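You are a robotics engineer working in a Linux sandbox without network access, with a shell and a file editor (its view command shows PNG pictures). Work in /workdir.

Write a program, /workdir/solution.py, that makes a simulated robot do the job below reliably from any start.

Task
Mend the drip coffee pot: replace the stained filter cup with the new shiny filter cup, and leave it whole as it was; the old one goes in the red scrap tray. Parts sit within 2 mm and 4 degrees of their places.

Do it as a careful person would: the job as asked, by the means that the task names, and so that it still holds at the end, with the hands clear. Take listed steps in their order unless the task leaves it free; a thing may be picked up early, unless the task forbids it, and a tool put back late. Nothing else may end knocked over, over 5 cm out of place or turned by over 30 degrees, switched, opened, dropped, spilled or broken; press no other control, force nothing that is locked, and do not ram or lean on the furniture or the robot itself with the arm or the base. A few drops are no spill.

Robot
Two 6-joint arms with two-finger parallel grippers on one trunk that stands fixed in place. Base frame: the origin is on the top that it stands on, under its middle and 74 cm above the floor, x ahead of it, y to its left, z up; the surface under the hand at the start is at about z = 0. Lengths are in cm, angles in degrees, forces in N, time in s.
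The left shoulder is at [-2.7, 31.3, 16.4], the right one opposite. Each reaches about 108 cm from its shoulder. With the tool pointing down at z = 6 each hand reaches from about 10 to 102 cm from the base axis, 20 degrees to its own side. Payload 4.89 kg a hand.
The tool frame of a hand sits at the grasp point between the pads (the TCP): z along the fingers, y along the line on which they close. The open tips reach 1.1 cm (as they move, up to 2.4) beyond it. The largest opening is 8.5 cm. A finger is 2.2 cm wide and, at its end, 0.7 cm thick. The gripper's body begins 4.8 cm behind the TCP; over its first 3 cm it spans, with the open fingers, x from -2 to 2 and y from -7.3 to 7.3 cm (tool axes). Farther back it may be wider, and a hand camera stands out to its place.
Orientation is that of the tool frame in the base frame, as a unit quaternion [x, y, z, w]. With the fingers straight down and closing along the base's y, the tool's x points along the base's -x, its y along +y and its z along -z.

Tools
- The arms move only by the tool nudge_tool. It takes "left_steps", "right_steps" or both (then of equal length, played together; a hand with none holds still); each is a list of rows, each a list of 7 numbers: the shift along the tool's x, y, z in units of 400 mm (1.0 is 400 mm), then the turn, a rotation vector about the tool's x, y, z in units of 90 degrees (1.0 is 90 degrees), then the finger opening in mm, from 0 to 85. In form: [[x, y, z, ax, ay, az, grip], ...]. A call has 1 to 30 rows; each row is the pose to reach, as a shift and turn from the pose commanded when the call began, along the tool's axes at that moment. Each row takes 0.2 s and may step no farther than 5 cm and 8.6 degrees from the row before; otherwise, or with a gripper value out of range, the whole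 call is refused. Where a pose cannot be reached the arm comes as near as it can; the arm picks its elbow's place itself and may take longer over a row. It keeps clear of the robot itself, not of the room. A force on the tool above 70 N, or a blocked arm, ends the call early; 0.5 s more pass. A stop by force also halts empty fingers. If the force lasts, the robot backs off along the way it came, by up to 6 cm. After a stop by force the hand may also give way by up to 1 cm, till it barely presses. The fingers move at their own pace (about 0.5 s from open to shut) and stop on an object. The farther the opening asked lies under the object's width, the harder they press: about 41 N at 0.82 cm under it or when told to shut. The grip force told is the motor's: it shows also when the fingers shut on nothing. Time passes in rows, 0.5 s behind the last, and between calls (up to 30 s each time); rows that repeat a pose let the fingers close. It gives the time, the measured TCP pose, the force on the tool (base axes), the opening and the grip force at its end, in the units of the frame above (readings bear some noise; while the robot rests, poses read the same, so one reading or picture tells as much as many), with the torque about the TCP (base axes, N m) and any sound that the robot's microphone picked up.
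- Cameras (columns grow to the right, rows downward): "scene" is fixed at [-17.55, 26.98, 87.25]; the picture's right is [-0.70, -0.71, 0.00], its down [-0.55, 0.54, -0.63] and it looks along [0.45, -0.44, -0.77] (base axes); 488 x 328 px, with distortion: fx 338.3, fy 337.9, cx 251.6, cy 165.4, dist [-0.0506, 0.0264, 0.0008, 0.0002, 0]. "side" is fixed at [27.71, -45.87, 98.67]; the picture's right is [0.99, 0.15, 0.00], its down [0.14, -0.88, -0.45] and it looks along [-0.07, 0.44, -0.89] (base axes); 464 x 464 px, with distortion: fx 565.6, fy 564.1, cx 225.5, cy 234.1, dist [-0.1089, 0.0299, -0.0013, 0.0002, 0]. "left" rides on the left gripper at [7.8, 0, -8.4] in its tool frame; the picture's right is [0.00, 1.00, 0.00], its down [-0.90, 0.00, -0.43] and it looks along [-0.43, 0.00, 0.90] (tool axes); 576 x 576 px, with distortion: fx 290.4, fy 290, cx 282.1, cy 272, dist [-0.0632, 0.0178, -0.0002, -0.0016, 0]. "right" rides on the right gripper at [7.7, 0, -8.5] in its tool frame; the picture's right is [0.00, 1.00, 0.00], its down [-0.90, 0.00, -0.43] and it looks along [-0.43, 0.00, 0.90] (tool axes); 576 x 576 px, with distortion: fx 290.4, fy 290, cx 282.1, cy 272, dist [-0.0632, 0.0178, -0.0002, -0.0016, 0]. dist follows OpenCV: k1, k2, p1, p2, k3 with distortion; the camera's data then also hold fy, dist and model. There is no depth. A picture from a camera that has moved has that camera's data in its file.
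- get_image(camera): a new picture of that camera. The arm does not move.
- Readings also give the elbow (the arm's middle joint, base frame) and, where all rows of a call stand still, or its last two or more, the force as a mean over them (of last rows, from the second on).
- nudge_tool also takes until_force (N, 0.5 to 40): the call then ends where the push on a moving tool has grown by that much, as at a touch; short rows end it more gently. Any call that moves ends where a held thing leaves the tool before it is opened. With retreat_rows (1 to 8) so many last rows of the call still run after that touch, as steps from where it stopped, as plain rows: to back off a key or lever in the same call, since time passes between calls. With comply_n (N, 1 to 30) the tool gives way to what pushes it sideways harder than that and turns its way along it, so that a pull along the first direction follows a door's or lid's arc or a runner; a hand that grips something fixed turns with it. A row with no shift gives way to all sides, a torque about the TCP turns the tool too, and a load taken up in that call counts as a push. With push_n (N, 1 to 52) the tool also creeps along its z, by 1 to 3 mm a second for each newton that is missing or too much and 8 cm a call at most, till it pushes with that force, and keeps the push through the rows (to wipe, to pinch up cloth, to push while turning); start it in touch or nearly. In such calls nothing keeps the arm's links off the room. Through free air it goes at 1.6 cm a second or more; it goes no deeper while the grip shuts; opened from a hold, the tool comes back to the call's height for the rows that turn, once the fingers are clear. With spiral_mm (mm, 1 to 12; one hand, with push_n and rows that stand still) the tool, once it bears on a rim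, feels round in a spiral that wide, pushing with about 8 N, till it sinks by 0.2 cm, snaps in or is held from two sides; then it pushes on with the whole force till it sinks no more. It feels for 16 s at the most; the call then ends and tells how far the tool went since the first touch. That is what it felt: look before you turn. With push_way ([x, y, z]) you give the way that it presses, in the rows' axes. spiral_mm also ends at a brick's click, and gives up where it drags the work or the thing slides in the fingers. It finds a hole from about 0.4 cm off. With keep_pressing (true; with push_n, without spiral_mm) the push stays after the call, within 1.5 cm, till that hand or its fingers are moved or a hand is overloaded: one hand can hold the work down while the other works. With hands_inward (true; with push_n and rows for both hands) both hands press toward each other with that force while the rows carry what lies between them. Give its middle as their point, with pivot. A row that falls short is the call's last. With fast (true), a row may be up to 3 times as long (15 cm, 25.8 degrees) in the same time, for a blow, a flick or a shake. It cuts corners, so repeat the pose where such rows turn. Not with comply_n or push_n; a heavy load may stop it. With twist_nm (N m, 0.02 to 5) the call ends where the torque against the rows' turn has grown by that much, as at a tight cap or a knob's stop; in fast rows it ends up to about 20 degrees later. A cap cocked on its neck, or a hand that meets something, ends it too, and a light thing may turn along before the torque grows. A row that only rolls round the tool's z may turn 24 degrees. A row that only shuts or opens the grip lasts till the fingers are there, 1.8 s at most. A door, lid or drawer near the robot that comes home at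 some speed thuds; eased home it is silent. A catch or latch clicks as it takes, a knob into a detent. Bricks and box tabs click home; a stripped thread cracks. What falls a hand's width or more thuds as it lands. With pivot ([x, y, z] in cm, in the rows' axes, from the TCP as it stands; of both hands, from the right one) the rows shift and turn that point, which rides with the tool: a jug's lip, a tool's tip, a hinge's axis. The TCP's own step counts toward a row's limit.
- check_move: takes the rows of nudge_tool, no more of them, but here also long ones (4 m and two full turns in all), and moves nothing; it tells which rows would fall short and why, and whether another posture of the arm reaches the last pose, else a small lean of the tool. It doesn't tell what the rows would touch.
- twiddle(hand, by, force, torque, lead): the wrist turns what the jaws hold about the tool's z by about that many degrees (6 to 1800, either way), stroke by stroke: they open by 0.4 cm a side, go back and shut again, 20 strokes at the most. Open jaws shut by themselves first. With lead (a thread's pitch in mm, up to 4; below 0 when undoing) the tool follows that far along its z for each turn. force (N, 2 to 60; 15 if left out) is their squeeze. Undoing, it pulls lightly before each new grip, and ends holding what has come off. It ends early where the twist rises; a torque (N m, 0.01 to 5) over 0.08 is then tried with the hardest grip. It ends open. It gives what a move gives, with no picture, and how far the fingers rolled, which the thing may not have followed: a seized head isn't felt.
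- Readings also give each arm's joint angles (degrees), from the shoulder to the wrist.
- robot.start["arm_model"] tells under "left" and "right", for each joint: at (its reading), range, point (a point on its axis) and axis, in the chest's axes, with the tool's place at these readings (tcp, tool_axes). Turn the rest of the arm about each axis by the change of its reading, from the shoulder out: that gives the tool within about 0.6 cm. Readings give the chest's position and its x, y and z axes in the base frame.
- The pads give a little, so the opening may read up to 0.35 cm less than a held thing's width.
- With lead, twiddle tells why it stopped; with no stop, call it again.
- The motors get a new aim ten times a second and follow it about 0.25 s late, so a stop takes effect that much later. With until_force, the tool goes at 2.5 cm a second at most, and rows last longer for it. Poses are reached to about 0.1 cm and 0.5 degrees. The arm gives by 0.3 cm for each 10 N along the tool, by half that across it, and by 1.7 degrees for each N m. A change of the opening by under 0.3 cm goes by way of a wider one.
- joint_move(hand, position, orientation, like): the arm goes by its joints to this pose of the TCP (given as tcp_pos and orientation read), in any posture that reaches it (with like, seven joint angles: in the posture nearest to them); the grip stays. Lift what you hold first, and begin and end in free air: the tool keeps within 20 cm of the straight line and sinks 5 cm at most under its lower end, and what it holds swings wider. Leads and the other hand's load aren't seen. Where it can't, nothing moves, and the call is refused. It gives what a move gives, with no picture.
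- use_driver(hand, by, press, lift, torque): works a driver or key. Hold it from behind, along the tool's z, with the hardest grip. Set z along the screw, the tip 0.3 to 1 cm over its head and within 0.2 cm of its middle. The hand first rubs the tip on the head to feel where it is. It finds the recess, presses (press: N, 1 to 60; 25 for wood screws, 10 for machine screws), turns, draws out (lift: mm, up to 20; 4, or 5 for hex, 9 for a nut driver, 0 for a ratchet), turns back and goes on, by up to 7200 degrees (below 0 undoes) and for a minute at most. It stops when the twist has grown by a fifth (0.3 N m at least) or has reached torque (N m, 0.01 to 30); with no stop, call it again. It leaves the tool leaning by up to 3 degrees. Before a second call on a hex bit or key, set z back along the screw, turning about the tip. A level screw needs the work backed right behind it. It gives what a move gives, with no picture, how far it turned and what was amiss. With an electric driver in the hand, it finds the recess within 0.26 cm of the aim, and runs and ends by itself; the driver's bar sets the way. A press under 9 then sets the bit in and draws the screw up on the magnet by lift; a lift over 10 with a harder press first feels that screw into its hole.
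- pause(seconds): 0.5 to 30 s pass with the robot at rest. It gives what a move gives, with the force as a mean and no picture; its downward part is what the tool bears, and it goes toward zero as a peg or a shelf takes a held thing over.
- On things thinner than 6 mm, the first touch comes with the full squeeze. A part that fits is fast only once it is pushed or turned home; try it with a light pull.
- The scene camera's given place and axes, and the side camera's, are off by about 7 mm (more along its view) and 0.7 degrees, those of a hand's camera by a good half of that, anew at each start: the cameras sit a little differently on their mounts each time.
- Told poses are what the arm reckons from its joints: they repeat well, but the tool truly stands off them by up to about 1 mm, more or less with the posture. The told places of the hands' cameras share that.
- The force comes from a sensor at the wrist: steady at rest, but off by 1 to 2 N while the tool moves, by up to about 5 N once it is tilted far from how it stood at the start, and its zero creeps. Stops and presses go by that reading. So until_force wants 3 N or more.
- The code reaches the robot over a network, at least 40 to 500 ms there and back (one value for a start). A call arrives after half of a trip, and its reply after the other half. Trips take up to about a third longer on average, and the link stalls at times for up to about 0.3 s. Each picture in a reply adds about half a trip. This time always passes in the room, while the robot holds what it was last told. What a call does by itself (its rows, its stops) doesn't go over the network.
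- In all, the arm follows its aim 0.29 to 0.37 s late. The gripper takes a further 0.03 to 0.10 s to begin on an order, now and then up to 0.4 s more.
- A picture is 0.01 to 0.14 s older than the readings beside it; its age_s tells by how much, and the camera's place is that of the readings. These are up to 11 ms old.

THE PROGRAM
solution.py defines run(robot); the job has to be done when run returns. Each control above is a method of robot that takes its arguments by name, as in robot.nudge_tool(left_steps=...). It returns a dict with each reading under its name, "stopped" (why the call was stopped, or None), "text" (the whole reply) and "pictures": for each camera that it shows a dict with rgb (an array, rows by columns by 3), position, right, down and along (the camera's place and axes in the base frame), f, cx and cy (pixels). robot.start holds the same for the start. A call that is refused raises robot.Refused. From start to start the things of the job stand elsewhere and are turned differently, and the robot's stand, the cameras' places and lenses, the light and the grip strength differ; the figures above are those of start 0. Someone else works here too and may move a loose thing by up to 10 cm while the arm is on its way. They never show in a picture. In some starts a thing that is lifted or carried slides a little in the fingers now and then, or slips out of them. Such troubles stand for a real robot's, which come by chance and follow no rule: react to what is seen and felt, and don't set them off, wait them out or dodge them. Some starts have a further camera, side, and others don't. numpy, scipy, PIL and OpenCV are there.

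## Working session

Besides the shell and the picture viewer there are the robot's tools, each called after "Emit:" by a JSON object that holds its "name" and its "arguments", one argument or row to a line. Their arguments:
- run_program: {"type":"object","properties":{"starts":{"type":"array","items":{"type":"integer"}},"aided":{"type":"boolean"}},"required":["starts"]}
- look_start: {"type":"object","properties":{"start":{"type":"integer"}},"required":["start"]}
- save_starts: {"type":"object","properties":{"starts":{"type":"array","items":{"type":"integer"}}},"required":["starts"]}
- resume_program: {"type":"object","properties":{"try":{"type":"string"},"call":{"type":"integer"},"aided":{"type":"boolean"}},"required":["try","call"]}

Start 0 reads:
time: 0.0
left_tcp_pos: [38.76, -1.69, 37.8]
left_orientation: [0.0, 1.0, 0.0, 0.002]
left_contact_force: [0.0, 0.0, 0.0]
left_torque: [0.0, 0.0, 0.0]
left_opening: 8.52
left_grasp_force: 0.1
left_joint angles: [39.0, 5.2, 0.0, 80.1, 85.4, 90.1, 39.0]
left_elbow: [8.51, 39.11, 58.71]
right_tcp_pos: [40.99, -44.89, 33.16]
right_orientation: [-0.001, 1.0, 0.0, 0.0]
right_contact_force: [0.0, 0.0, 0.0]
right_torque: [0.0, 0.0, 0.0]
right_opening: 8.52
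right_grasp_force: 0.1
right_joint angles: [-27.2, -23.1, 0.0, 110.4, 87.3, 90.0, -27.2]
right_elbow: [-8.49, -33.79, 55.5]
chest position: [-0.0, -0.01, 16.41]
chest axes: [[1.0, 0.0, 0.0], [0.0, 1.0, 0.0], [0.0, 0.0, 1.0]]
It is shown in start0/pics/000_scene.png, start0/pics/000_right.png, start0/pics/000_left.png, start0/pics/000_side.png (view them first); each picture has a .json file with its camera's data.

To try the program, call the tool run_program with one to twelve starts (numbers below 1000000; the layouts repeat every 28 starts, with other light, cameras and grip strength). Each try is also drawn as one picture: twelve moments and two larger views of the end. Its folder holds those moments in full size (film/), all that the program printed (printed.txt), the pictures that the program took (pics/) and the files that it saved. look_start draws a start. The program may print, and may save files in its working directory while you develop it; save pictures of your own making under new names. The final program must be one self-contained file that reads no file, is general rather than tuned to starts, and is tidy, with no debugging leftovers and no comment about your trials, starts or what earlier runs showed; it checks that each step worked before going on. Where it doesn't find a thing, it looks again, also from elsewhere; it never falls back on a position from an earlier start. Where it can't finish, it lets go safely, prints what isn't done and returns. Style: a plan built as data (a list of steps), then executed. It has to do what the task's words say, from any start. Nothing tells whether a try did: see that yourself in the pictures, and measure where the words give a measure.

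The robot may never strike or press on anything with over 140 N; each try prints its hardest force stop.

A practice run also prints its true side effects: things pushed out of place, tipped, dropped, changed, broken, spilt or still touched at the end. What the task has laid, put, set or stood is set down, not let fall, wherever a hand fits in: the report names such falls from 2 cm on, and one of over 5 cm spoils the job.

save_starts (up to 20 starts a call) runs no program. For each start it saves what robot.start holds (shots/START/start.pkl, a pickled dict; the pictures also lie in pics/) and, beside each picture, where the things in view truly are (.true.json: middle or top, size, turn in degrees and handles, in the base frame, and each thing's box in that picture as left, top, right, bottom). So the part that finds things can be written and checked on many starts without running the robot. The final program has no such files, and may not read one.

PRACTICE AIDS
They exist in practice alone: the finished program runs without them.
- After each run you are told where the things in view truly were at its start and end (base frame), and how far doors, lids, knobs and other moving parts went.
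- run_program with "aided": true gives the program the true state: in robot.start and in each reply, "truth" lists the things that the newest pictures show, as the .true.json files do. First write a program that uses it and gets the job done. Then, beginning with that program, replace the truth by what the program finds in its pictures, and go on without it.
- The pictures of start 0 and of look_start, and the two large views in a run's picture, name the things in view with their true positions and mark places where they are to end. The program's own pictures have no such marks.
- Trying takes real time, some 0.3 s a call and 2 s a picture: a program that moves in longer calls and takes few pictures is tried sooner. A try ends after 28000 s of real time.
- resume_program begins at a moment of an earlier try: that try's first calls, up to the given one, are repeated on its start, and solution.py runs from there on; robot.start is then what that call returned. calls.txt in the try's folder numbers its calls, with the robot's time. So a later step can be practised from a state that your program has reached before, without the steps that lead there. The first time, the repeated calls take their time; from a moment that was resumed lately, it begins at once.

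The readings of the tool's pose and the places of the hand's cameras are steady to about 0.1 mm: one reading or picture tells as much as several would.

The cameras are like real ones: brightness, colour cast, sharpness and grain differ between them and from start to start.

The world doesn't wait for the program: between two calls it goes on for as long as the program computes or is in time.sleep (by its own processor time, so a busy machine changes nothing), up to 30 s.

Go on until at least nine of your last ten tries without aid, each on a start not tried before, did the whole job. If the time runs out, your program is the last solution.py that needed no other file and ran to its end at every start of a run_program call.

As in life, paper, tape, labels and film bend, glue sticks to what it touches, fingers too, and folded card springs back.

```bash
cd /workdir; ls -laR . | head -50; cat start0/pics/*.json; nproc; free -g; python3 -V
```

```text
.:
total 16
drwxr-xr-x  4 agent agent 4096 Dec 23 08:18 .
drwxr-xr-x 22 root  root  4096 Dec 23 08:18 ..
drwxr-xr-x  2 agent agent 4096 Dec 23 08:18 pics
drwxr-xr-x  3 agent agent 4096 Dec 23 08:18 start0

./pics:
total 8
drwxr-xr-x 2 agent agent 4096 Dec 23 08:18 .
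drwxr-xr-x 4 agent agent 4096 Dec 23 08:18 ..

./start0:
total 12
drwxr-xr-x 3 agent agent 4096 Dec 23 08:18 .
drwxr-xr-x 4 agent agent 4096 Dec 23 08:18 ..
drwxr-xr-x 2 agent agent 4096 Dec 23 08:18 pics

./start0/pics:
total 1420
drwxr-xr-x 2 agent agent   4096 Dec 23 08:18 .
drwxr-xr-x 3 agent agent   4096 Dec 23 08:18 ..
-rw-r--r-- 1 agent agent    273 Jan  1  1970 000_left.json
-rw-r--r-- 1 agent agent 479612 Jan  1  1970 000_left.png
-rw-r--r-- 1 agent agent    272 Jan  1  1970 000_right.json
-rw-r--r-- 1 agent agent 382642 Jan  1  1970 000_right.png
-rw-r--r-- 1 agent agent    275 Jan  1  1970 000_scene.json
-rw-r--r-- 1 agent agent 262771 Jan  1  1970 000_scene.png
-rw-r--r-- 1 agent agent    273 Jan  1  1970 000_side.json
-rw-r--r-- 1 agent agent 293882 Jan  1  1970 000_side.png
{"position": [30.96, -1.76, 46.2], "right": [-0.0008, 1.0, -0.0006], "down": [0.9011, 0.0009, 0.4338], "along": [0.4338, -0.0003, -0.9011], "f": 290.4, "cx": 282.1, "cy": 272.0, "fy": 290.0, "dist": [-0.0632, 0.0178, -0.0002, -0.0016, 0], "model": "radial", "age_s": 0.043}{"position": [33.35, -44.92, 41.56], "right": [-0.0012, 1.0, -0.0001], "down": [0.9023, 0.0012, 0.431], "along": [0.431, 0.0005, -0.9023], "f": 290.4, "cx": 282.1, "cy": 272.0, "fy": 290.0, "dist": [-0.0632, 0.0178, -0.0002, -0.0016, 0], "model": "radial", "age_s": 0.037}{"position": [-17.55, 26.98, 87.25], "right": [-0.6996, -0.7145, 0.0], "down": [-0.5533, 0.5418, -0.6327], "along": [0.4521, -0.4427, -0.7744], "f": 338.3, "cx": 251.6, "cy": 165.4, "fy": 337.9, "dist": [-0.0506, 0.0264, 0.0008, 0.0002, 0], "model": "radial", "age_s": 0.049}{"position": [27.71, -45.87, 98.67], "right": [0.988, 0.1547, 0.0], "down": [0.1382, -0.8829, -0.4488], "along": [-0.0694, 0.4434, -0.8936], "f": 565.6, "cx": 225.5, "cy": 234.1, "fy":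 564.1, "dist": [-0.1089, 0.0299, -0.0013, 0.0002, 0], "model": "radial", "age_s": 0.049}2
               total        used        free      shared  buff/cache   available
Mem:               3           0           3           0           0           3
Swap:              0           0           0
Python 3.13.15
```

View /workdir/start0/pics/000_scene.png

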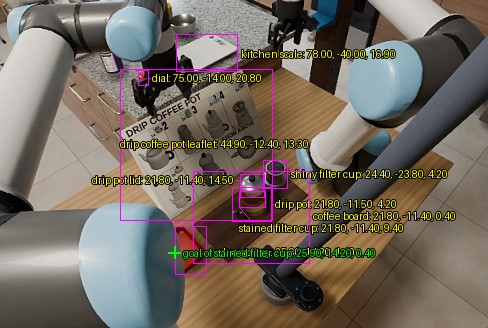

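View /workdir/start0/pics/000_right.png

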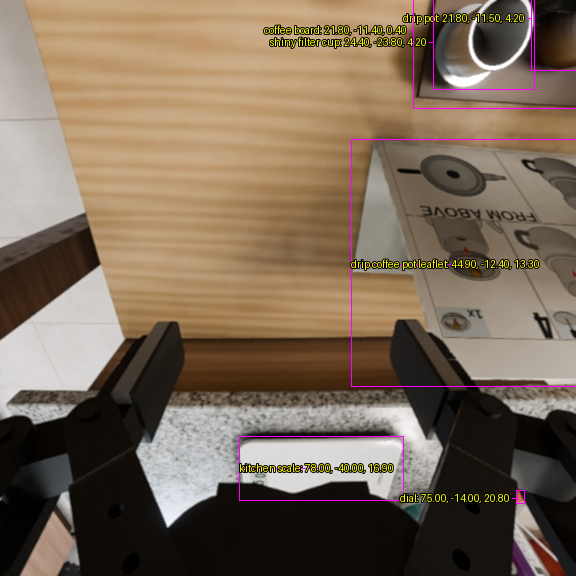

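View /workdir/start0/pics/000_left.png

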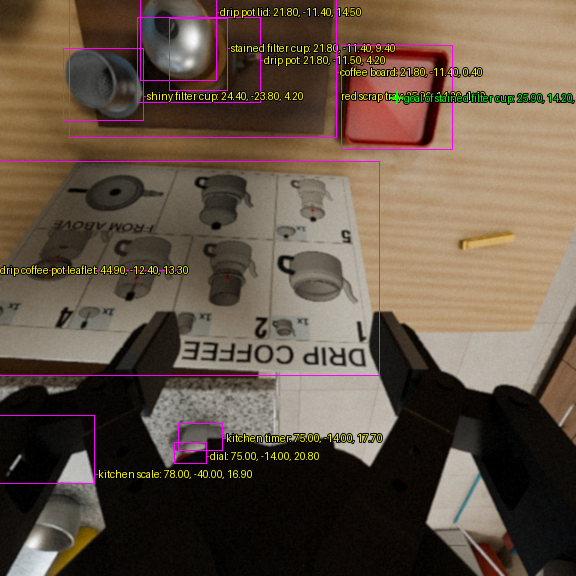

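View /workdir/start0/pics/000_side.png

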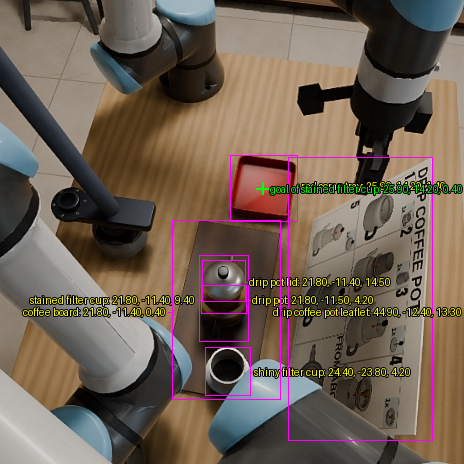

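Emit:
{"name": "save_starts", "arguments": {
  "starts": [0,1,2,3,4,5,6,7,8,9,10,11,12,13,14,15,16,17,18,19]
}}

```text
shots/0: start.pkl, pics/000_scene.true.json, pics/000_right.true.json, pics/000_left.true.json, pics/000_side.true.json
shots/1: start.pkl, pics/000_scene.true.json, pics/000_right.true.json, pics/000_left.true.json, pics/000_side.true.json
shots/2: start.pkl, pics/000_scene.true.json, pics/000_right.true.json, pics/000_left.true.json, pics/000_side.true.json
shots/3: start.pkl, pics/000_scene.true.json, pics/000_right.true.json, pics/000_left.true.json, pics/000_side.true.json
shots/4: start.pkl, pics/000_scene.true.json, pics/000_right.true.json, pics/000_left.true.json, pics/000_side.true.json
shots/5: start.pkl, pics/000_scene.true.json, pics/000_right.true.json, pics/000_left.true.json, pics/000_side.true.json
shots/6: start.pkl, pics/000_scene.true.json, pics/000_right.true.json, pics/000_left.true.json, pics/000_side.true.json
shots/7: start.pkl, pics/000_scene.true.json, pics/000_right.true.json, pics/000_left.true.json, pics/000_side.true.json
shots/8: start.pkl, pics/000_scene.true.json, pics/000_right.true.json, pics/000_left.true.json, pics/000_side.true.json
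shots/9: start.pkl, pics/000_scene.true.json, pics/000_right.true.json, pics/000_left.true.json, pics/000_side.true.json
shots/10: start.pkl, pics/000_scene.true.json, pics/000_right.true.json, pics/000_left.true.json, pics/000_side.true.json
shots/11: start.pkl, pics/000_scene.true.json, pics/000_right.true.json, pics/000_left.true.json, pics/000_side.true.json
shots/12: start.pkl, pics/000_scene.true.json, pics/000_right.true.json, pics/000_left.true.json, pics/000_side.true.json
shots/13: start.pkl, pics/000_scene.true.json, pics/000_right.true.json, pics/000_left.true.json, pics/000_side.true.json
shots/14: start.pkl, pics/000_scene.true.json, pics/000_right.true.json, pics/000_left.true.json, pics/000_side.true.json
shots/15: start.pkl, pics/000_scene.true.json, pics/000_right.true.json, pics/000_left.true.json, pics/000_side.true.json
shots/16: start.pkl, pics/000_scene.true.json, pics/000_right.true.json, pics/000_left.true.json, pics/000_side.true.json
shots/17: start.pkl, pics/000_scene.true.json, pics/000_right.true.json, pics/000_left.true.json, pics/000_side.true.json
shots/18: start.pkl, pics/000_scene.true.json, pics/000_right.true.json, pics/000_left.true.json, pics/000_side.true.json
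shots/19: start.pkl, pics/000_scene.true.json, pics/000_right.true.json, pics/000_left.true.json, pics/000_side.true.json
```

Emit:
{"name": "save_starts", "arguments": {
  "starts": [20,21,22,23,24,25,26,27]
}}

```text
shots/20: start.pkl, pics/000_scene.true.json, pics/000_right.true.json, pics/000_left.true.json, pics/000_side.true.json
shots/21: start.pkl, pics/000_scene.true.json, pics/000_right.true.json, pics/000_left.true.json, pics/000_side.true.json
shots/22: start.pkl, pics/000_scene.true.json, pics/000_right.true.json, pics/000_left.true.json, pics/000_side.true.json
shots/23: start.pkl, pics/000_scene.true.json, pics/000_right.true.json, pics/000_left.true.json, pics/000_side.true.json
shots/24: start.pkl, pics/000_scene.true.json, pics/000_right.true.json, pics/000_left.true.json, pics/000_side.true.json
shots/25: start.pkl, pics/000_scene.true.json, pics/000_right.true.json, pics/000_left.true.json, pics/000_side.true.json
shots/26: start.pkl, pics/000_scene.true.json, pics/000_right.true.json, pics/000_left.true.json, pics/000_side.true.json
shots/27: start.pkl, pics/000_scene.true.json, pics/000_right.true.json, pics/000_left.true.json, pics/000_side.true.json
```

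```bash
cd /workdir; ls shots/0 shots/0/pics; cat shots/0/pics/*.true.json; python3 -c "
import pickle
s=pickle.load(open('shots/0/start.pkl','rb'))
for k,v in s.items():
    if k=='pictures':
        for c,p in v.items(): print(c,{a:(b if a!='rgb' else b.shape) for a,b in p.items()})
    else: print(k,':',v)
"
```

```text
shots/0:
pics
start.pkl

shots/0/pics:
000_left.json
000_left.png
000_left.true.json
000_right.json
000_right.png
000_right.true.json
000_scene.json
000_scene.png
000_scene.true.json
000_side.json
000_side.png
000_side.true.json
{"time_s": 0.0, "things": [{"name": "drip pot", "centre": [21.8, -11.5, 4.2], "size": [15.4, 8.6, 6.8], "yaw": -92.0, "tilt": 0, "foot_top_z": [0.8, 7.6], "box": [137, 17, 260, 102]}, {"name": "shiny filter cup", "centre": [24.4, -23.8, 4.2], "size": [7.6, 7.6, 6.8], "yaw": 178.0, "tilt": 0, "foot_top_z": [0.8, 7.6], "box": [63, 48, 143, 120]}, {"name": "drip pot lid", "centre": [21.8, -11.4, 14.5], "size": [7.0, 7.0, 4.5], "yaw": -92.0, "tilt": 0, "foot_top_z": [12.2, 16.7], "box": [140, -10, 216, 80]}, {"name": "stained filter cup", "centre": [21.8, -11.4, 9.4], "size": [7.6, 7.6, 6.8], "yaw": -92.0, "tilt": 0, "foot_top_z": [6.0, 12.8], "box": [169, 18, 227, 90]}, {"name": "scrap", "top": [25.9, 14.2, 0.4], "size": [12.4, 11.4], "yaw": -91.0}, {"name": "drip coffee pot leaflet", "centre": [44.9, -12.4, 13.3], "size": [42.0, 19.3, 26.5], "yaw": -93.0, "tilt": 0, "foot_top_z": [0.0, 26.5], "box": [-27, 161, 379, 375]}, {"name": "kitchen scale", "centre": [78.0, -40.0, 16.9], "size": [17.0, 22.0, 1.8], "yaw": 0.0, "tilt": 0, "foot_top_z": [16.0, 17.8], "box": [-27, 415, 94, 483]}, {"name": "dial", "centre": [75.0, -14.0, 20.8], "moves": "turns", "axis": [0.0, 0.0, -1.0], "pivot": [75.0, -14.0, 19.9], "now": 0.0, "shut_open": [0.0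, 355.0], "box": [174, 442, 206, 463]}, {"name": "coffee board", "centre": [21.8, -11.4, 0.4], "size": [33.0, 16.0, 0.8], "yaw": -92.0, "tilt": 0, "foot_top_z": [0.0, 0.8], "box": [69, -14, 336, 137]}, {"name": "red scrap tray", "centre": [25.9, 14.2, 1.4], "size": [13.0, 12.0, 2.8], "yaw": -91.0, "tilt": 0, "foot_top_z": [0.0, 2.8], "box": [341, 45, 452, 149]}, {"name": "kitchen timer", "centre": [75.0, -14.0, 17.7], "size": [6.2, 6.2, 3.4], "yaw": 0.0, "tilt": 0, "foot_top_z": [16.0, 19.5], "box": [178, 423, 222, 450]}]}{"time_s": 0.0, "things": [{"name": "drip pot", "centre": [21.8, -11.5, 4.2], "size": [15.4, 8.6, 6.8], "yaw": -92.0, "tilt": 0, "foot_top_z": [0.8, 7.6], "box": [531, -32, 589, 70]}, {"name": "shiny filter cup", "centre": [24.4, -23.8, 4.2], "size": [7.6, 7.6, 6.8], "yaw": 178.0, "tilt": 0, "foot_top_z": [0.8, 7.6], "box": [433, -9, 534, 89]}, {"name": "drip pot lid", "centre": [21.8, -11.4, 14.5], "size": [7.0, 7.0, 4.5], "yaw": -92.0, "tilt": 0, "foot_top_z": [12.2, 16.7]}, {"name": "stained filter cup", "centre": [21.8, -11.4, 9.4], "size": [7.6, 7.6, 6.8], "yaw": -92.0, "tilt": 0, "foot_top_z": [6.0, 12.8]}, {"name": "scrap", "top": [25.9, 14.2, 0.4], "size": [12.4, 11.4], "yaw": -91.0}, {"name": "drip coffee pot leaflet", "centre": [44.9, -12.4, 13.3], "size": [42.0, 19.3, 26.5], "yaw": -93.0, "tilt": 0, "foot_top_z": [0.0, 26.5], "box": [351, 139, 588, 386]}, {"name": "kitchen scale", "centre": [78.0, -40.0, 16.9], "size": [17.0, 22.0, 1.8], "yaw": 0.0, "tilt": 0, "foot_top_z": [16.0, 17.8], "box": [239, 436, 403, 500]}, {"name": "dial", "centre": [75.0, -14.0, 20.8], "moves": "turns", "axis": [0.0, 0.0, -1.0], "pivot": [75.0, -14.0, 19.9], "now": 0.0, "shut_open": [0.0, 355.0], "box": [516, 490, 524, 503]}, {"name": "coffee board", "centre": [21.8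, -11.4, 0.4], "size": [33.0, 16.0, 0.8], "yaw": -92.0, "tilt": 0, "foot_top_z": [0.0, 0.8], "box": [413, -37, 590, 108]}, {"name": "red scrap tray", "centre": [25.9, 14.2, 1.4], "size": [13.0, 12.0, 2.8], "yaw": -91.0, "tilt": 0, "foot_top_z": [0.0, 2.8]}, {"name": "kitchen timer", "centre": [75.0, -14.0, 17.7], "size": [6.2, 6.2, 3.4], "yaw": 0.0, "tilt": 0, "foot_top_z": [16.0, 19.5]}]}{"time_s": 0.0, "things": [{"name": "drip pot", "centre": [21.8, -11.5, 4.2], "size": [15.4, 8.6, 6.8], "yaw": -92.0, "tilt": 0, "foot_top_z": [0.8, 7.6], "box": [232, 187, 271, 221]}, {"name": "shiny filter cup", "centre": [24.4, -23.8, 4.2], "size": [7.6, 7.6, 6.8], "yaw": 178.0, "tilt": 0, "foot_top_z": [0.8, 7.6], "box": [263, 160, 287, 188]}, {"name": "drip pot lid", "centre": [21.8, -11.4, 14.5], "size": [7.0, 7.0, 4.5], "yaw": -92.0, "tilt": 0, "foot_top_z": [12.2, 16.7], "box": [240, 174, 264, 197]}, {"name": "stained filter cup", "centre": [21.8, -11.4, 9.4], "size": [7.6, 7.6, 6.8], "yaw": -92.0, "tilt": 0, "foot_top_z": [6.0, 12.8], "box": [239, 191, 265, 207]}, {"name": "scrap", "top": [25.9, 14.2, 0.4], "size": [12.4, 11.4], "yaw": -91.0}, {"name": "drip coffee pot leaflet", "centre": [44.9, -12.4, 13.3], "size": [42.0, 19.3, 26.5], "yaw": -93.0, "tilt": 0, "foot_top_z": [0.0, 26.5], "box": [120, 69, 272, 220]}, {"name": "kitchen scale", "centre": [78.0, -40.0, 16.9], "size": [17.0, 22.0, 1.8], "yaw": 0.0, "tilt": 0, "foot_top_z": [16.0, 17.8], "box": [176, 34, 237, 71]}, {"name": "dial", "centre": [75.0, -14.0, 20.8], "moves": "turns", "axis": [0.0, 0.0, -1.0], "pivot": [75.0, -14.0, 19.9], "now": 0.0, "shut_open": [0.0, 355.0], "box": [138, 70, 148, 85]}, {"name": "coffee board", "centre": [21.8, -11.4, 0.4], "size": [33.0, 16.0, 0.8], "yaw": -92.0, "tilt": 0, "foot_top_z":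 [0.0, 0.8], "box": [193, 171, 309, 263]}, {"name": "red scrap tray", "centre": [25.9, 14.2, 1.4], "size": [13.0, 12.0, 2.8], "yaw": -91.0, "tilt": 0, "foot_top_z": [0.0, 2.8], "box": [175, 226, 206, 274]}, {"name": "kitchen timer", "centre": [75.0, -14.0, 17.7], "size": [6.2, 6.2, 3.4], "yaw": 0.0, "tilt": 0, "foot_top_z": [16.0, 19.5]}]}{"time_s": 0.0, "things": [{"name": "drip pot", "centre": [21.8, -11.5, 4.2], "size": [15.4, 8.6, 6.8], "yaw": -92.0, "tilt": 0, "foot_top_z": [0.8, 7.6], "box": [199, 255, 248, 341]}, {"name": "shiny filter cup", "centre": [24.4, -23.8, 4.2], "size": [7.6, 7.6, 6.8], "yaw": 178.0, "tilt": 0, "foot_top_z": [0.8, 7.6], "box": [205, 347, 250, 395]}, {"name": "drip pot lid", "centre": [21.8, -11.4, 14.5], "size": [7.0, 7.0, 4.5], "yaw": -92.0, "tilt": 0, "foot_top_z": [12.2, 16.7], "box": [202, 260, 245, 301]}, {"name": "stained filter cup", "centre": [21.8, -11.4, 9.4], "size": [7.6, 7.6, 6.8], "yaw": -92.0, "tilt": 0, "foot_top_z": [6.0, 12.8], "box": [201, 285, 246, 313]}, {"name": "scrap", "top": [25.9, 14.2, 0.4], "size": [12.4, 11.4], "yaw": -91.0}, {"name": "drip coffee pot leaflet", "centre": [44.9, -12.4, 13.3], "size": [42.0, 19.3, 26.5], "yaw": -93.0, "tilt": 0, "foot_top_z": [0.0, 26.5], "box": [288, 157, 432, 440]}, {"name": "kitchen scale", "centre": [78.0, -40.0, 16.9], "size": [17.0, 22.0, 1.8], "yaw": 0.0, "tilt": 0, "foot_top_z": [16.0, 17.8]}, {"name": "dial", "centre": [75.0, -14.0, 20.8], "moves": "turns", "axis": [0.0, 0.0, -1.0], "pivot": [75.0, -14.0, 19.9], "now": 0.0, "shut_open": [0.0, 355.0]}, {"name": "coffee board", "centre": [21.8, -11.4, 0.4], "size": [33.0, 16.0, 0.8], "yaw": -92.0, "tilt": 0, "foot_top_z": [0.0, 0.8], "box": [172, 220, 280, 399]}, {"name": "red scrap tray", "centre": [25.9, 14.2, 1.4], "size":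 [13.0, 12.0, 2.8], "yaw": -91.0, "tilt": 0, "foot_top_z": [0.0, 2.8], "box": [230, 155, 297, 221]}, {"name": "kitchen timer", "centre": [75.0, -14.0, 17.7], "size": [6.2, 6.2, 3.4], "yaw": 0.0, "tilt": 0, "foot_top_z": [16.0, 19.5]}]}stopped : None
text : time: 0.0
left_tcp_pos: [38.76, -1.69, 37.8]
left_orientation: [0.0, 1.0, 0.0, 0.002]
left_contact_force: [0.0, 0.0, 0.0]
left_torque: [0.0, 0.0, 0.0]
left_opening: 8.52
left_grasp_force: 0.1
left_joint angles: [39.0, 5.2, 0.0, 80.1, 85.4, 90.1, 39.0]
left_elbow: [8.51, 39.11, 58.71]
right_tcp_pos: [40.99, -44.89, 33.16]
right_orientation: [-0.001, 1.0, 0.0, 0.0]
right_contact_force: [0.0, 0.0, 0.0]
right_torque: [0.0, 0.0, 0.0]
right_opening: 8.52
right_grasp_force: 0.1
right_joint angles: [-27.2, -23.1, 0.0, 110.4, 87.3, 90.0, -27.2]
right_elbow: [-8.49, -33.79, 55.5]
chest position: [-0.0, -0.01, 16.41]
chest axes: [[1.0, 0.0, 0.0], [0.0, 1.0, 0.0], [0.0, 0.0, 1.0]]
time : 0.0
left_tcp_pos : [38.76, -1.69, 37.8]
left_orientation : [0.0, 1.0, 0.0, 0.002]
left_contact_force : [0.0, 0.0, 0.0]
left_torque : [0.0, 0.0, 0.0]
left_opening : 8.52
left_grasp_force : 0.1
left_joint angles : [39.0, 5.2, 0.0, 80.1, 85.4, 90.1, 39.0]
left_elbow : [8.51, 39.11, 58.71]
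right_tcp_pos : [40.99, -44.89, 33.16]
right_orientation : [-0.001, 1.0, 0.0, 0.0]
right_contact_force : [0.0, 0.0, 0.0]
right_torque : [0.0, 0.0, 0.0]
right_opening : 8.52
right_grasp_force : 0.1
right_joint angles : [-27.2, -23.1, 0.0, 110.4, 87.3, 90.0, -27.2]
right_elbow : [-8.49, -33.79, 55.5]
chest position : [-0.0, -0.01, 16.41]
chest axes : [[1.0, 0.0, 0.0], [0.0, 1.0, 0.0], [0.0, 0.0, 1.0]]
scene {'position': array([-17.55,  26.98,  87.25]), 'right': array([-0.6996, -0.7145,  0.    ]), 'down': array([-0.5533,  0.5418, -0.6327]), 'along': array([ 0.4521, -0.4427, -0.7744]), 'f': 338.3, 'cx': 251.6, 'cy': 165.4, 'fy': 337.9, 'dist': array([-0.0506,  0.0264,  0.0008,  0.0002,  0.    ]), 'model': 'radial', 'age_s': 0.049, 'rgb': (328, 488, 3)}
right {'position': array([ 33.35, -44.92,  41.56]), 'right': array([-1.2e-03,  1.0e+00, -1.0e-04]), 'down': array([0.9023, 0.0012, 0.431 ]), 'along': array([ 4.310e-01,  5.000e-04, -9.023e-01]), 'f': 290.4, 'cx': 282.1, 'cy': 272.0, 'fy': 290.0, 'dist': array([-0.0632,  0.0178, -0.0002, -0.0016,  0.    ]), 'model': 'radial', 'age_s': 0.037, 'rgb': (576, 576, 3)}
left {'position': array([30.96, -1.76, 46.2 ]), 'right': array([-8.e-04,  1.e+00, -6.e-04]), 'down': array([9.011e-01, 9.000e-04, 4.338e-01]), 'along': array([ 4.338e-01, -3.000e-04, -9.011e-01]), 'f': 290.4, 'cx': 282.1, 'cy': 272.0, 'fy': 290.0, 'dist': array([-0.0632,  0.0178, -0.0002, -0.0016,  0.    ]), 'model': 'radial', 'age_s': 0.043, 'rgb': (576, 576, 3)}
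side {'position': array([ 27.71, -45.87,  98.67]), 'right': array([0.988 , 0.1547, 0.    ]), 'down': array([ 0.1382, -0.8829, -0.4488]), 'along': array([-0.0694,  0.4434, -0.8936]), 'f': 565.6, 'cx': 225.5, 'cy': 234.1, 'fy': 564.1, 'dist': array([-0.1089,  0.0299, -0.0013,  0.0002,  0.    ]), 'model': 'radial', 'age_s': 0.049, 'rgb': (464, 464, 3)}
arm_model : {'left': {'at': [38.98, 5.15, 0.0, 80.11, 85.4, 90.08, 38.99], 'range': [[-170.0, 170.0], [-95.0, 112.0], [0.0, 0.0], [2.0, 164.0], [-66.0, 273.0], [-170.0, 170.0], [-175.0, 175.0]], 'point': [[6.0, 42.0, 0.0], [-2.68, 31.27, 0.0], [-2.68, 31.27, 0.0], [8.53, 39.06, 42.33], [38.9, 14.48, 45.57], [30.91, 4.61, 45.57], [38.71, -1.68, 35.6]], 'axis': [[0.0, 0.0, -1.0], [0.629, 0.7774, 0.0], [0.0, 0.0, 0.0], [0.629, 0.7774, 0.0], [-0.629, -0.7774, 0.0], [0.7774, -0.629, 0.0025], [-0.0029, 0.0005, 1.0]], 'slides': [False, False, False, False, False, False, False], 'tcp': [38.75, -1.69, 21.39], 'tool_axes': [[-1.0, -0.0003, -0.0029], [-0.0003, 1.0, -0.0005], [0.0029, -0.0005, -1.0]]}, 'right': {'at': [-27.16, -23.12, 0.0, 110.39, 87.25, 89.99, -27.21], 'range': [[-170.0, 170.0], [-95.0, 112.0], [0.0, 0.0], [2.0, 164.0], [-66.0, 273.0], [-170.0, 170.0], [-175.0, 175.0]], 'point': [[6.0, -42.0, 0.0], [12.3, -29.72, 0.0], [12.3, -29.72, 0.0], [-8.53, -33.76, 39.09], [26.31, -51.63, 40.96], [32.11, -40.33, 40.96], [41.0, -44.89, 30.96]], 'axis': [[0.0, 0.0, 1.0], [0.4564, 0.8898, 0.0], [0.0, 0.0, 0.0], [0.4564, 0.8898, 0.0], [-0.4564, -0.8898, 0.0], [-0.8898, 0.4564, 0.0002], [-0.0001, 0.0003, -1.0]], 'slides': [False, False, False, False, False, False, False], 'tcp': [41.0, -44.89, 16.75], 'tool_axes': [[-1.0, -0.0009, 0.0001], [-0.0009, 1.0, 0.0003], [-0.0001, 0.0003, -1.0]]}}
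```

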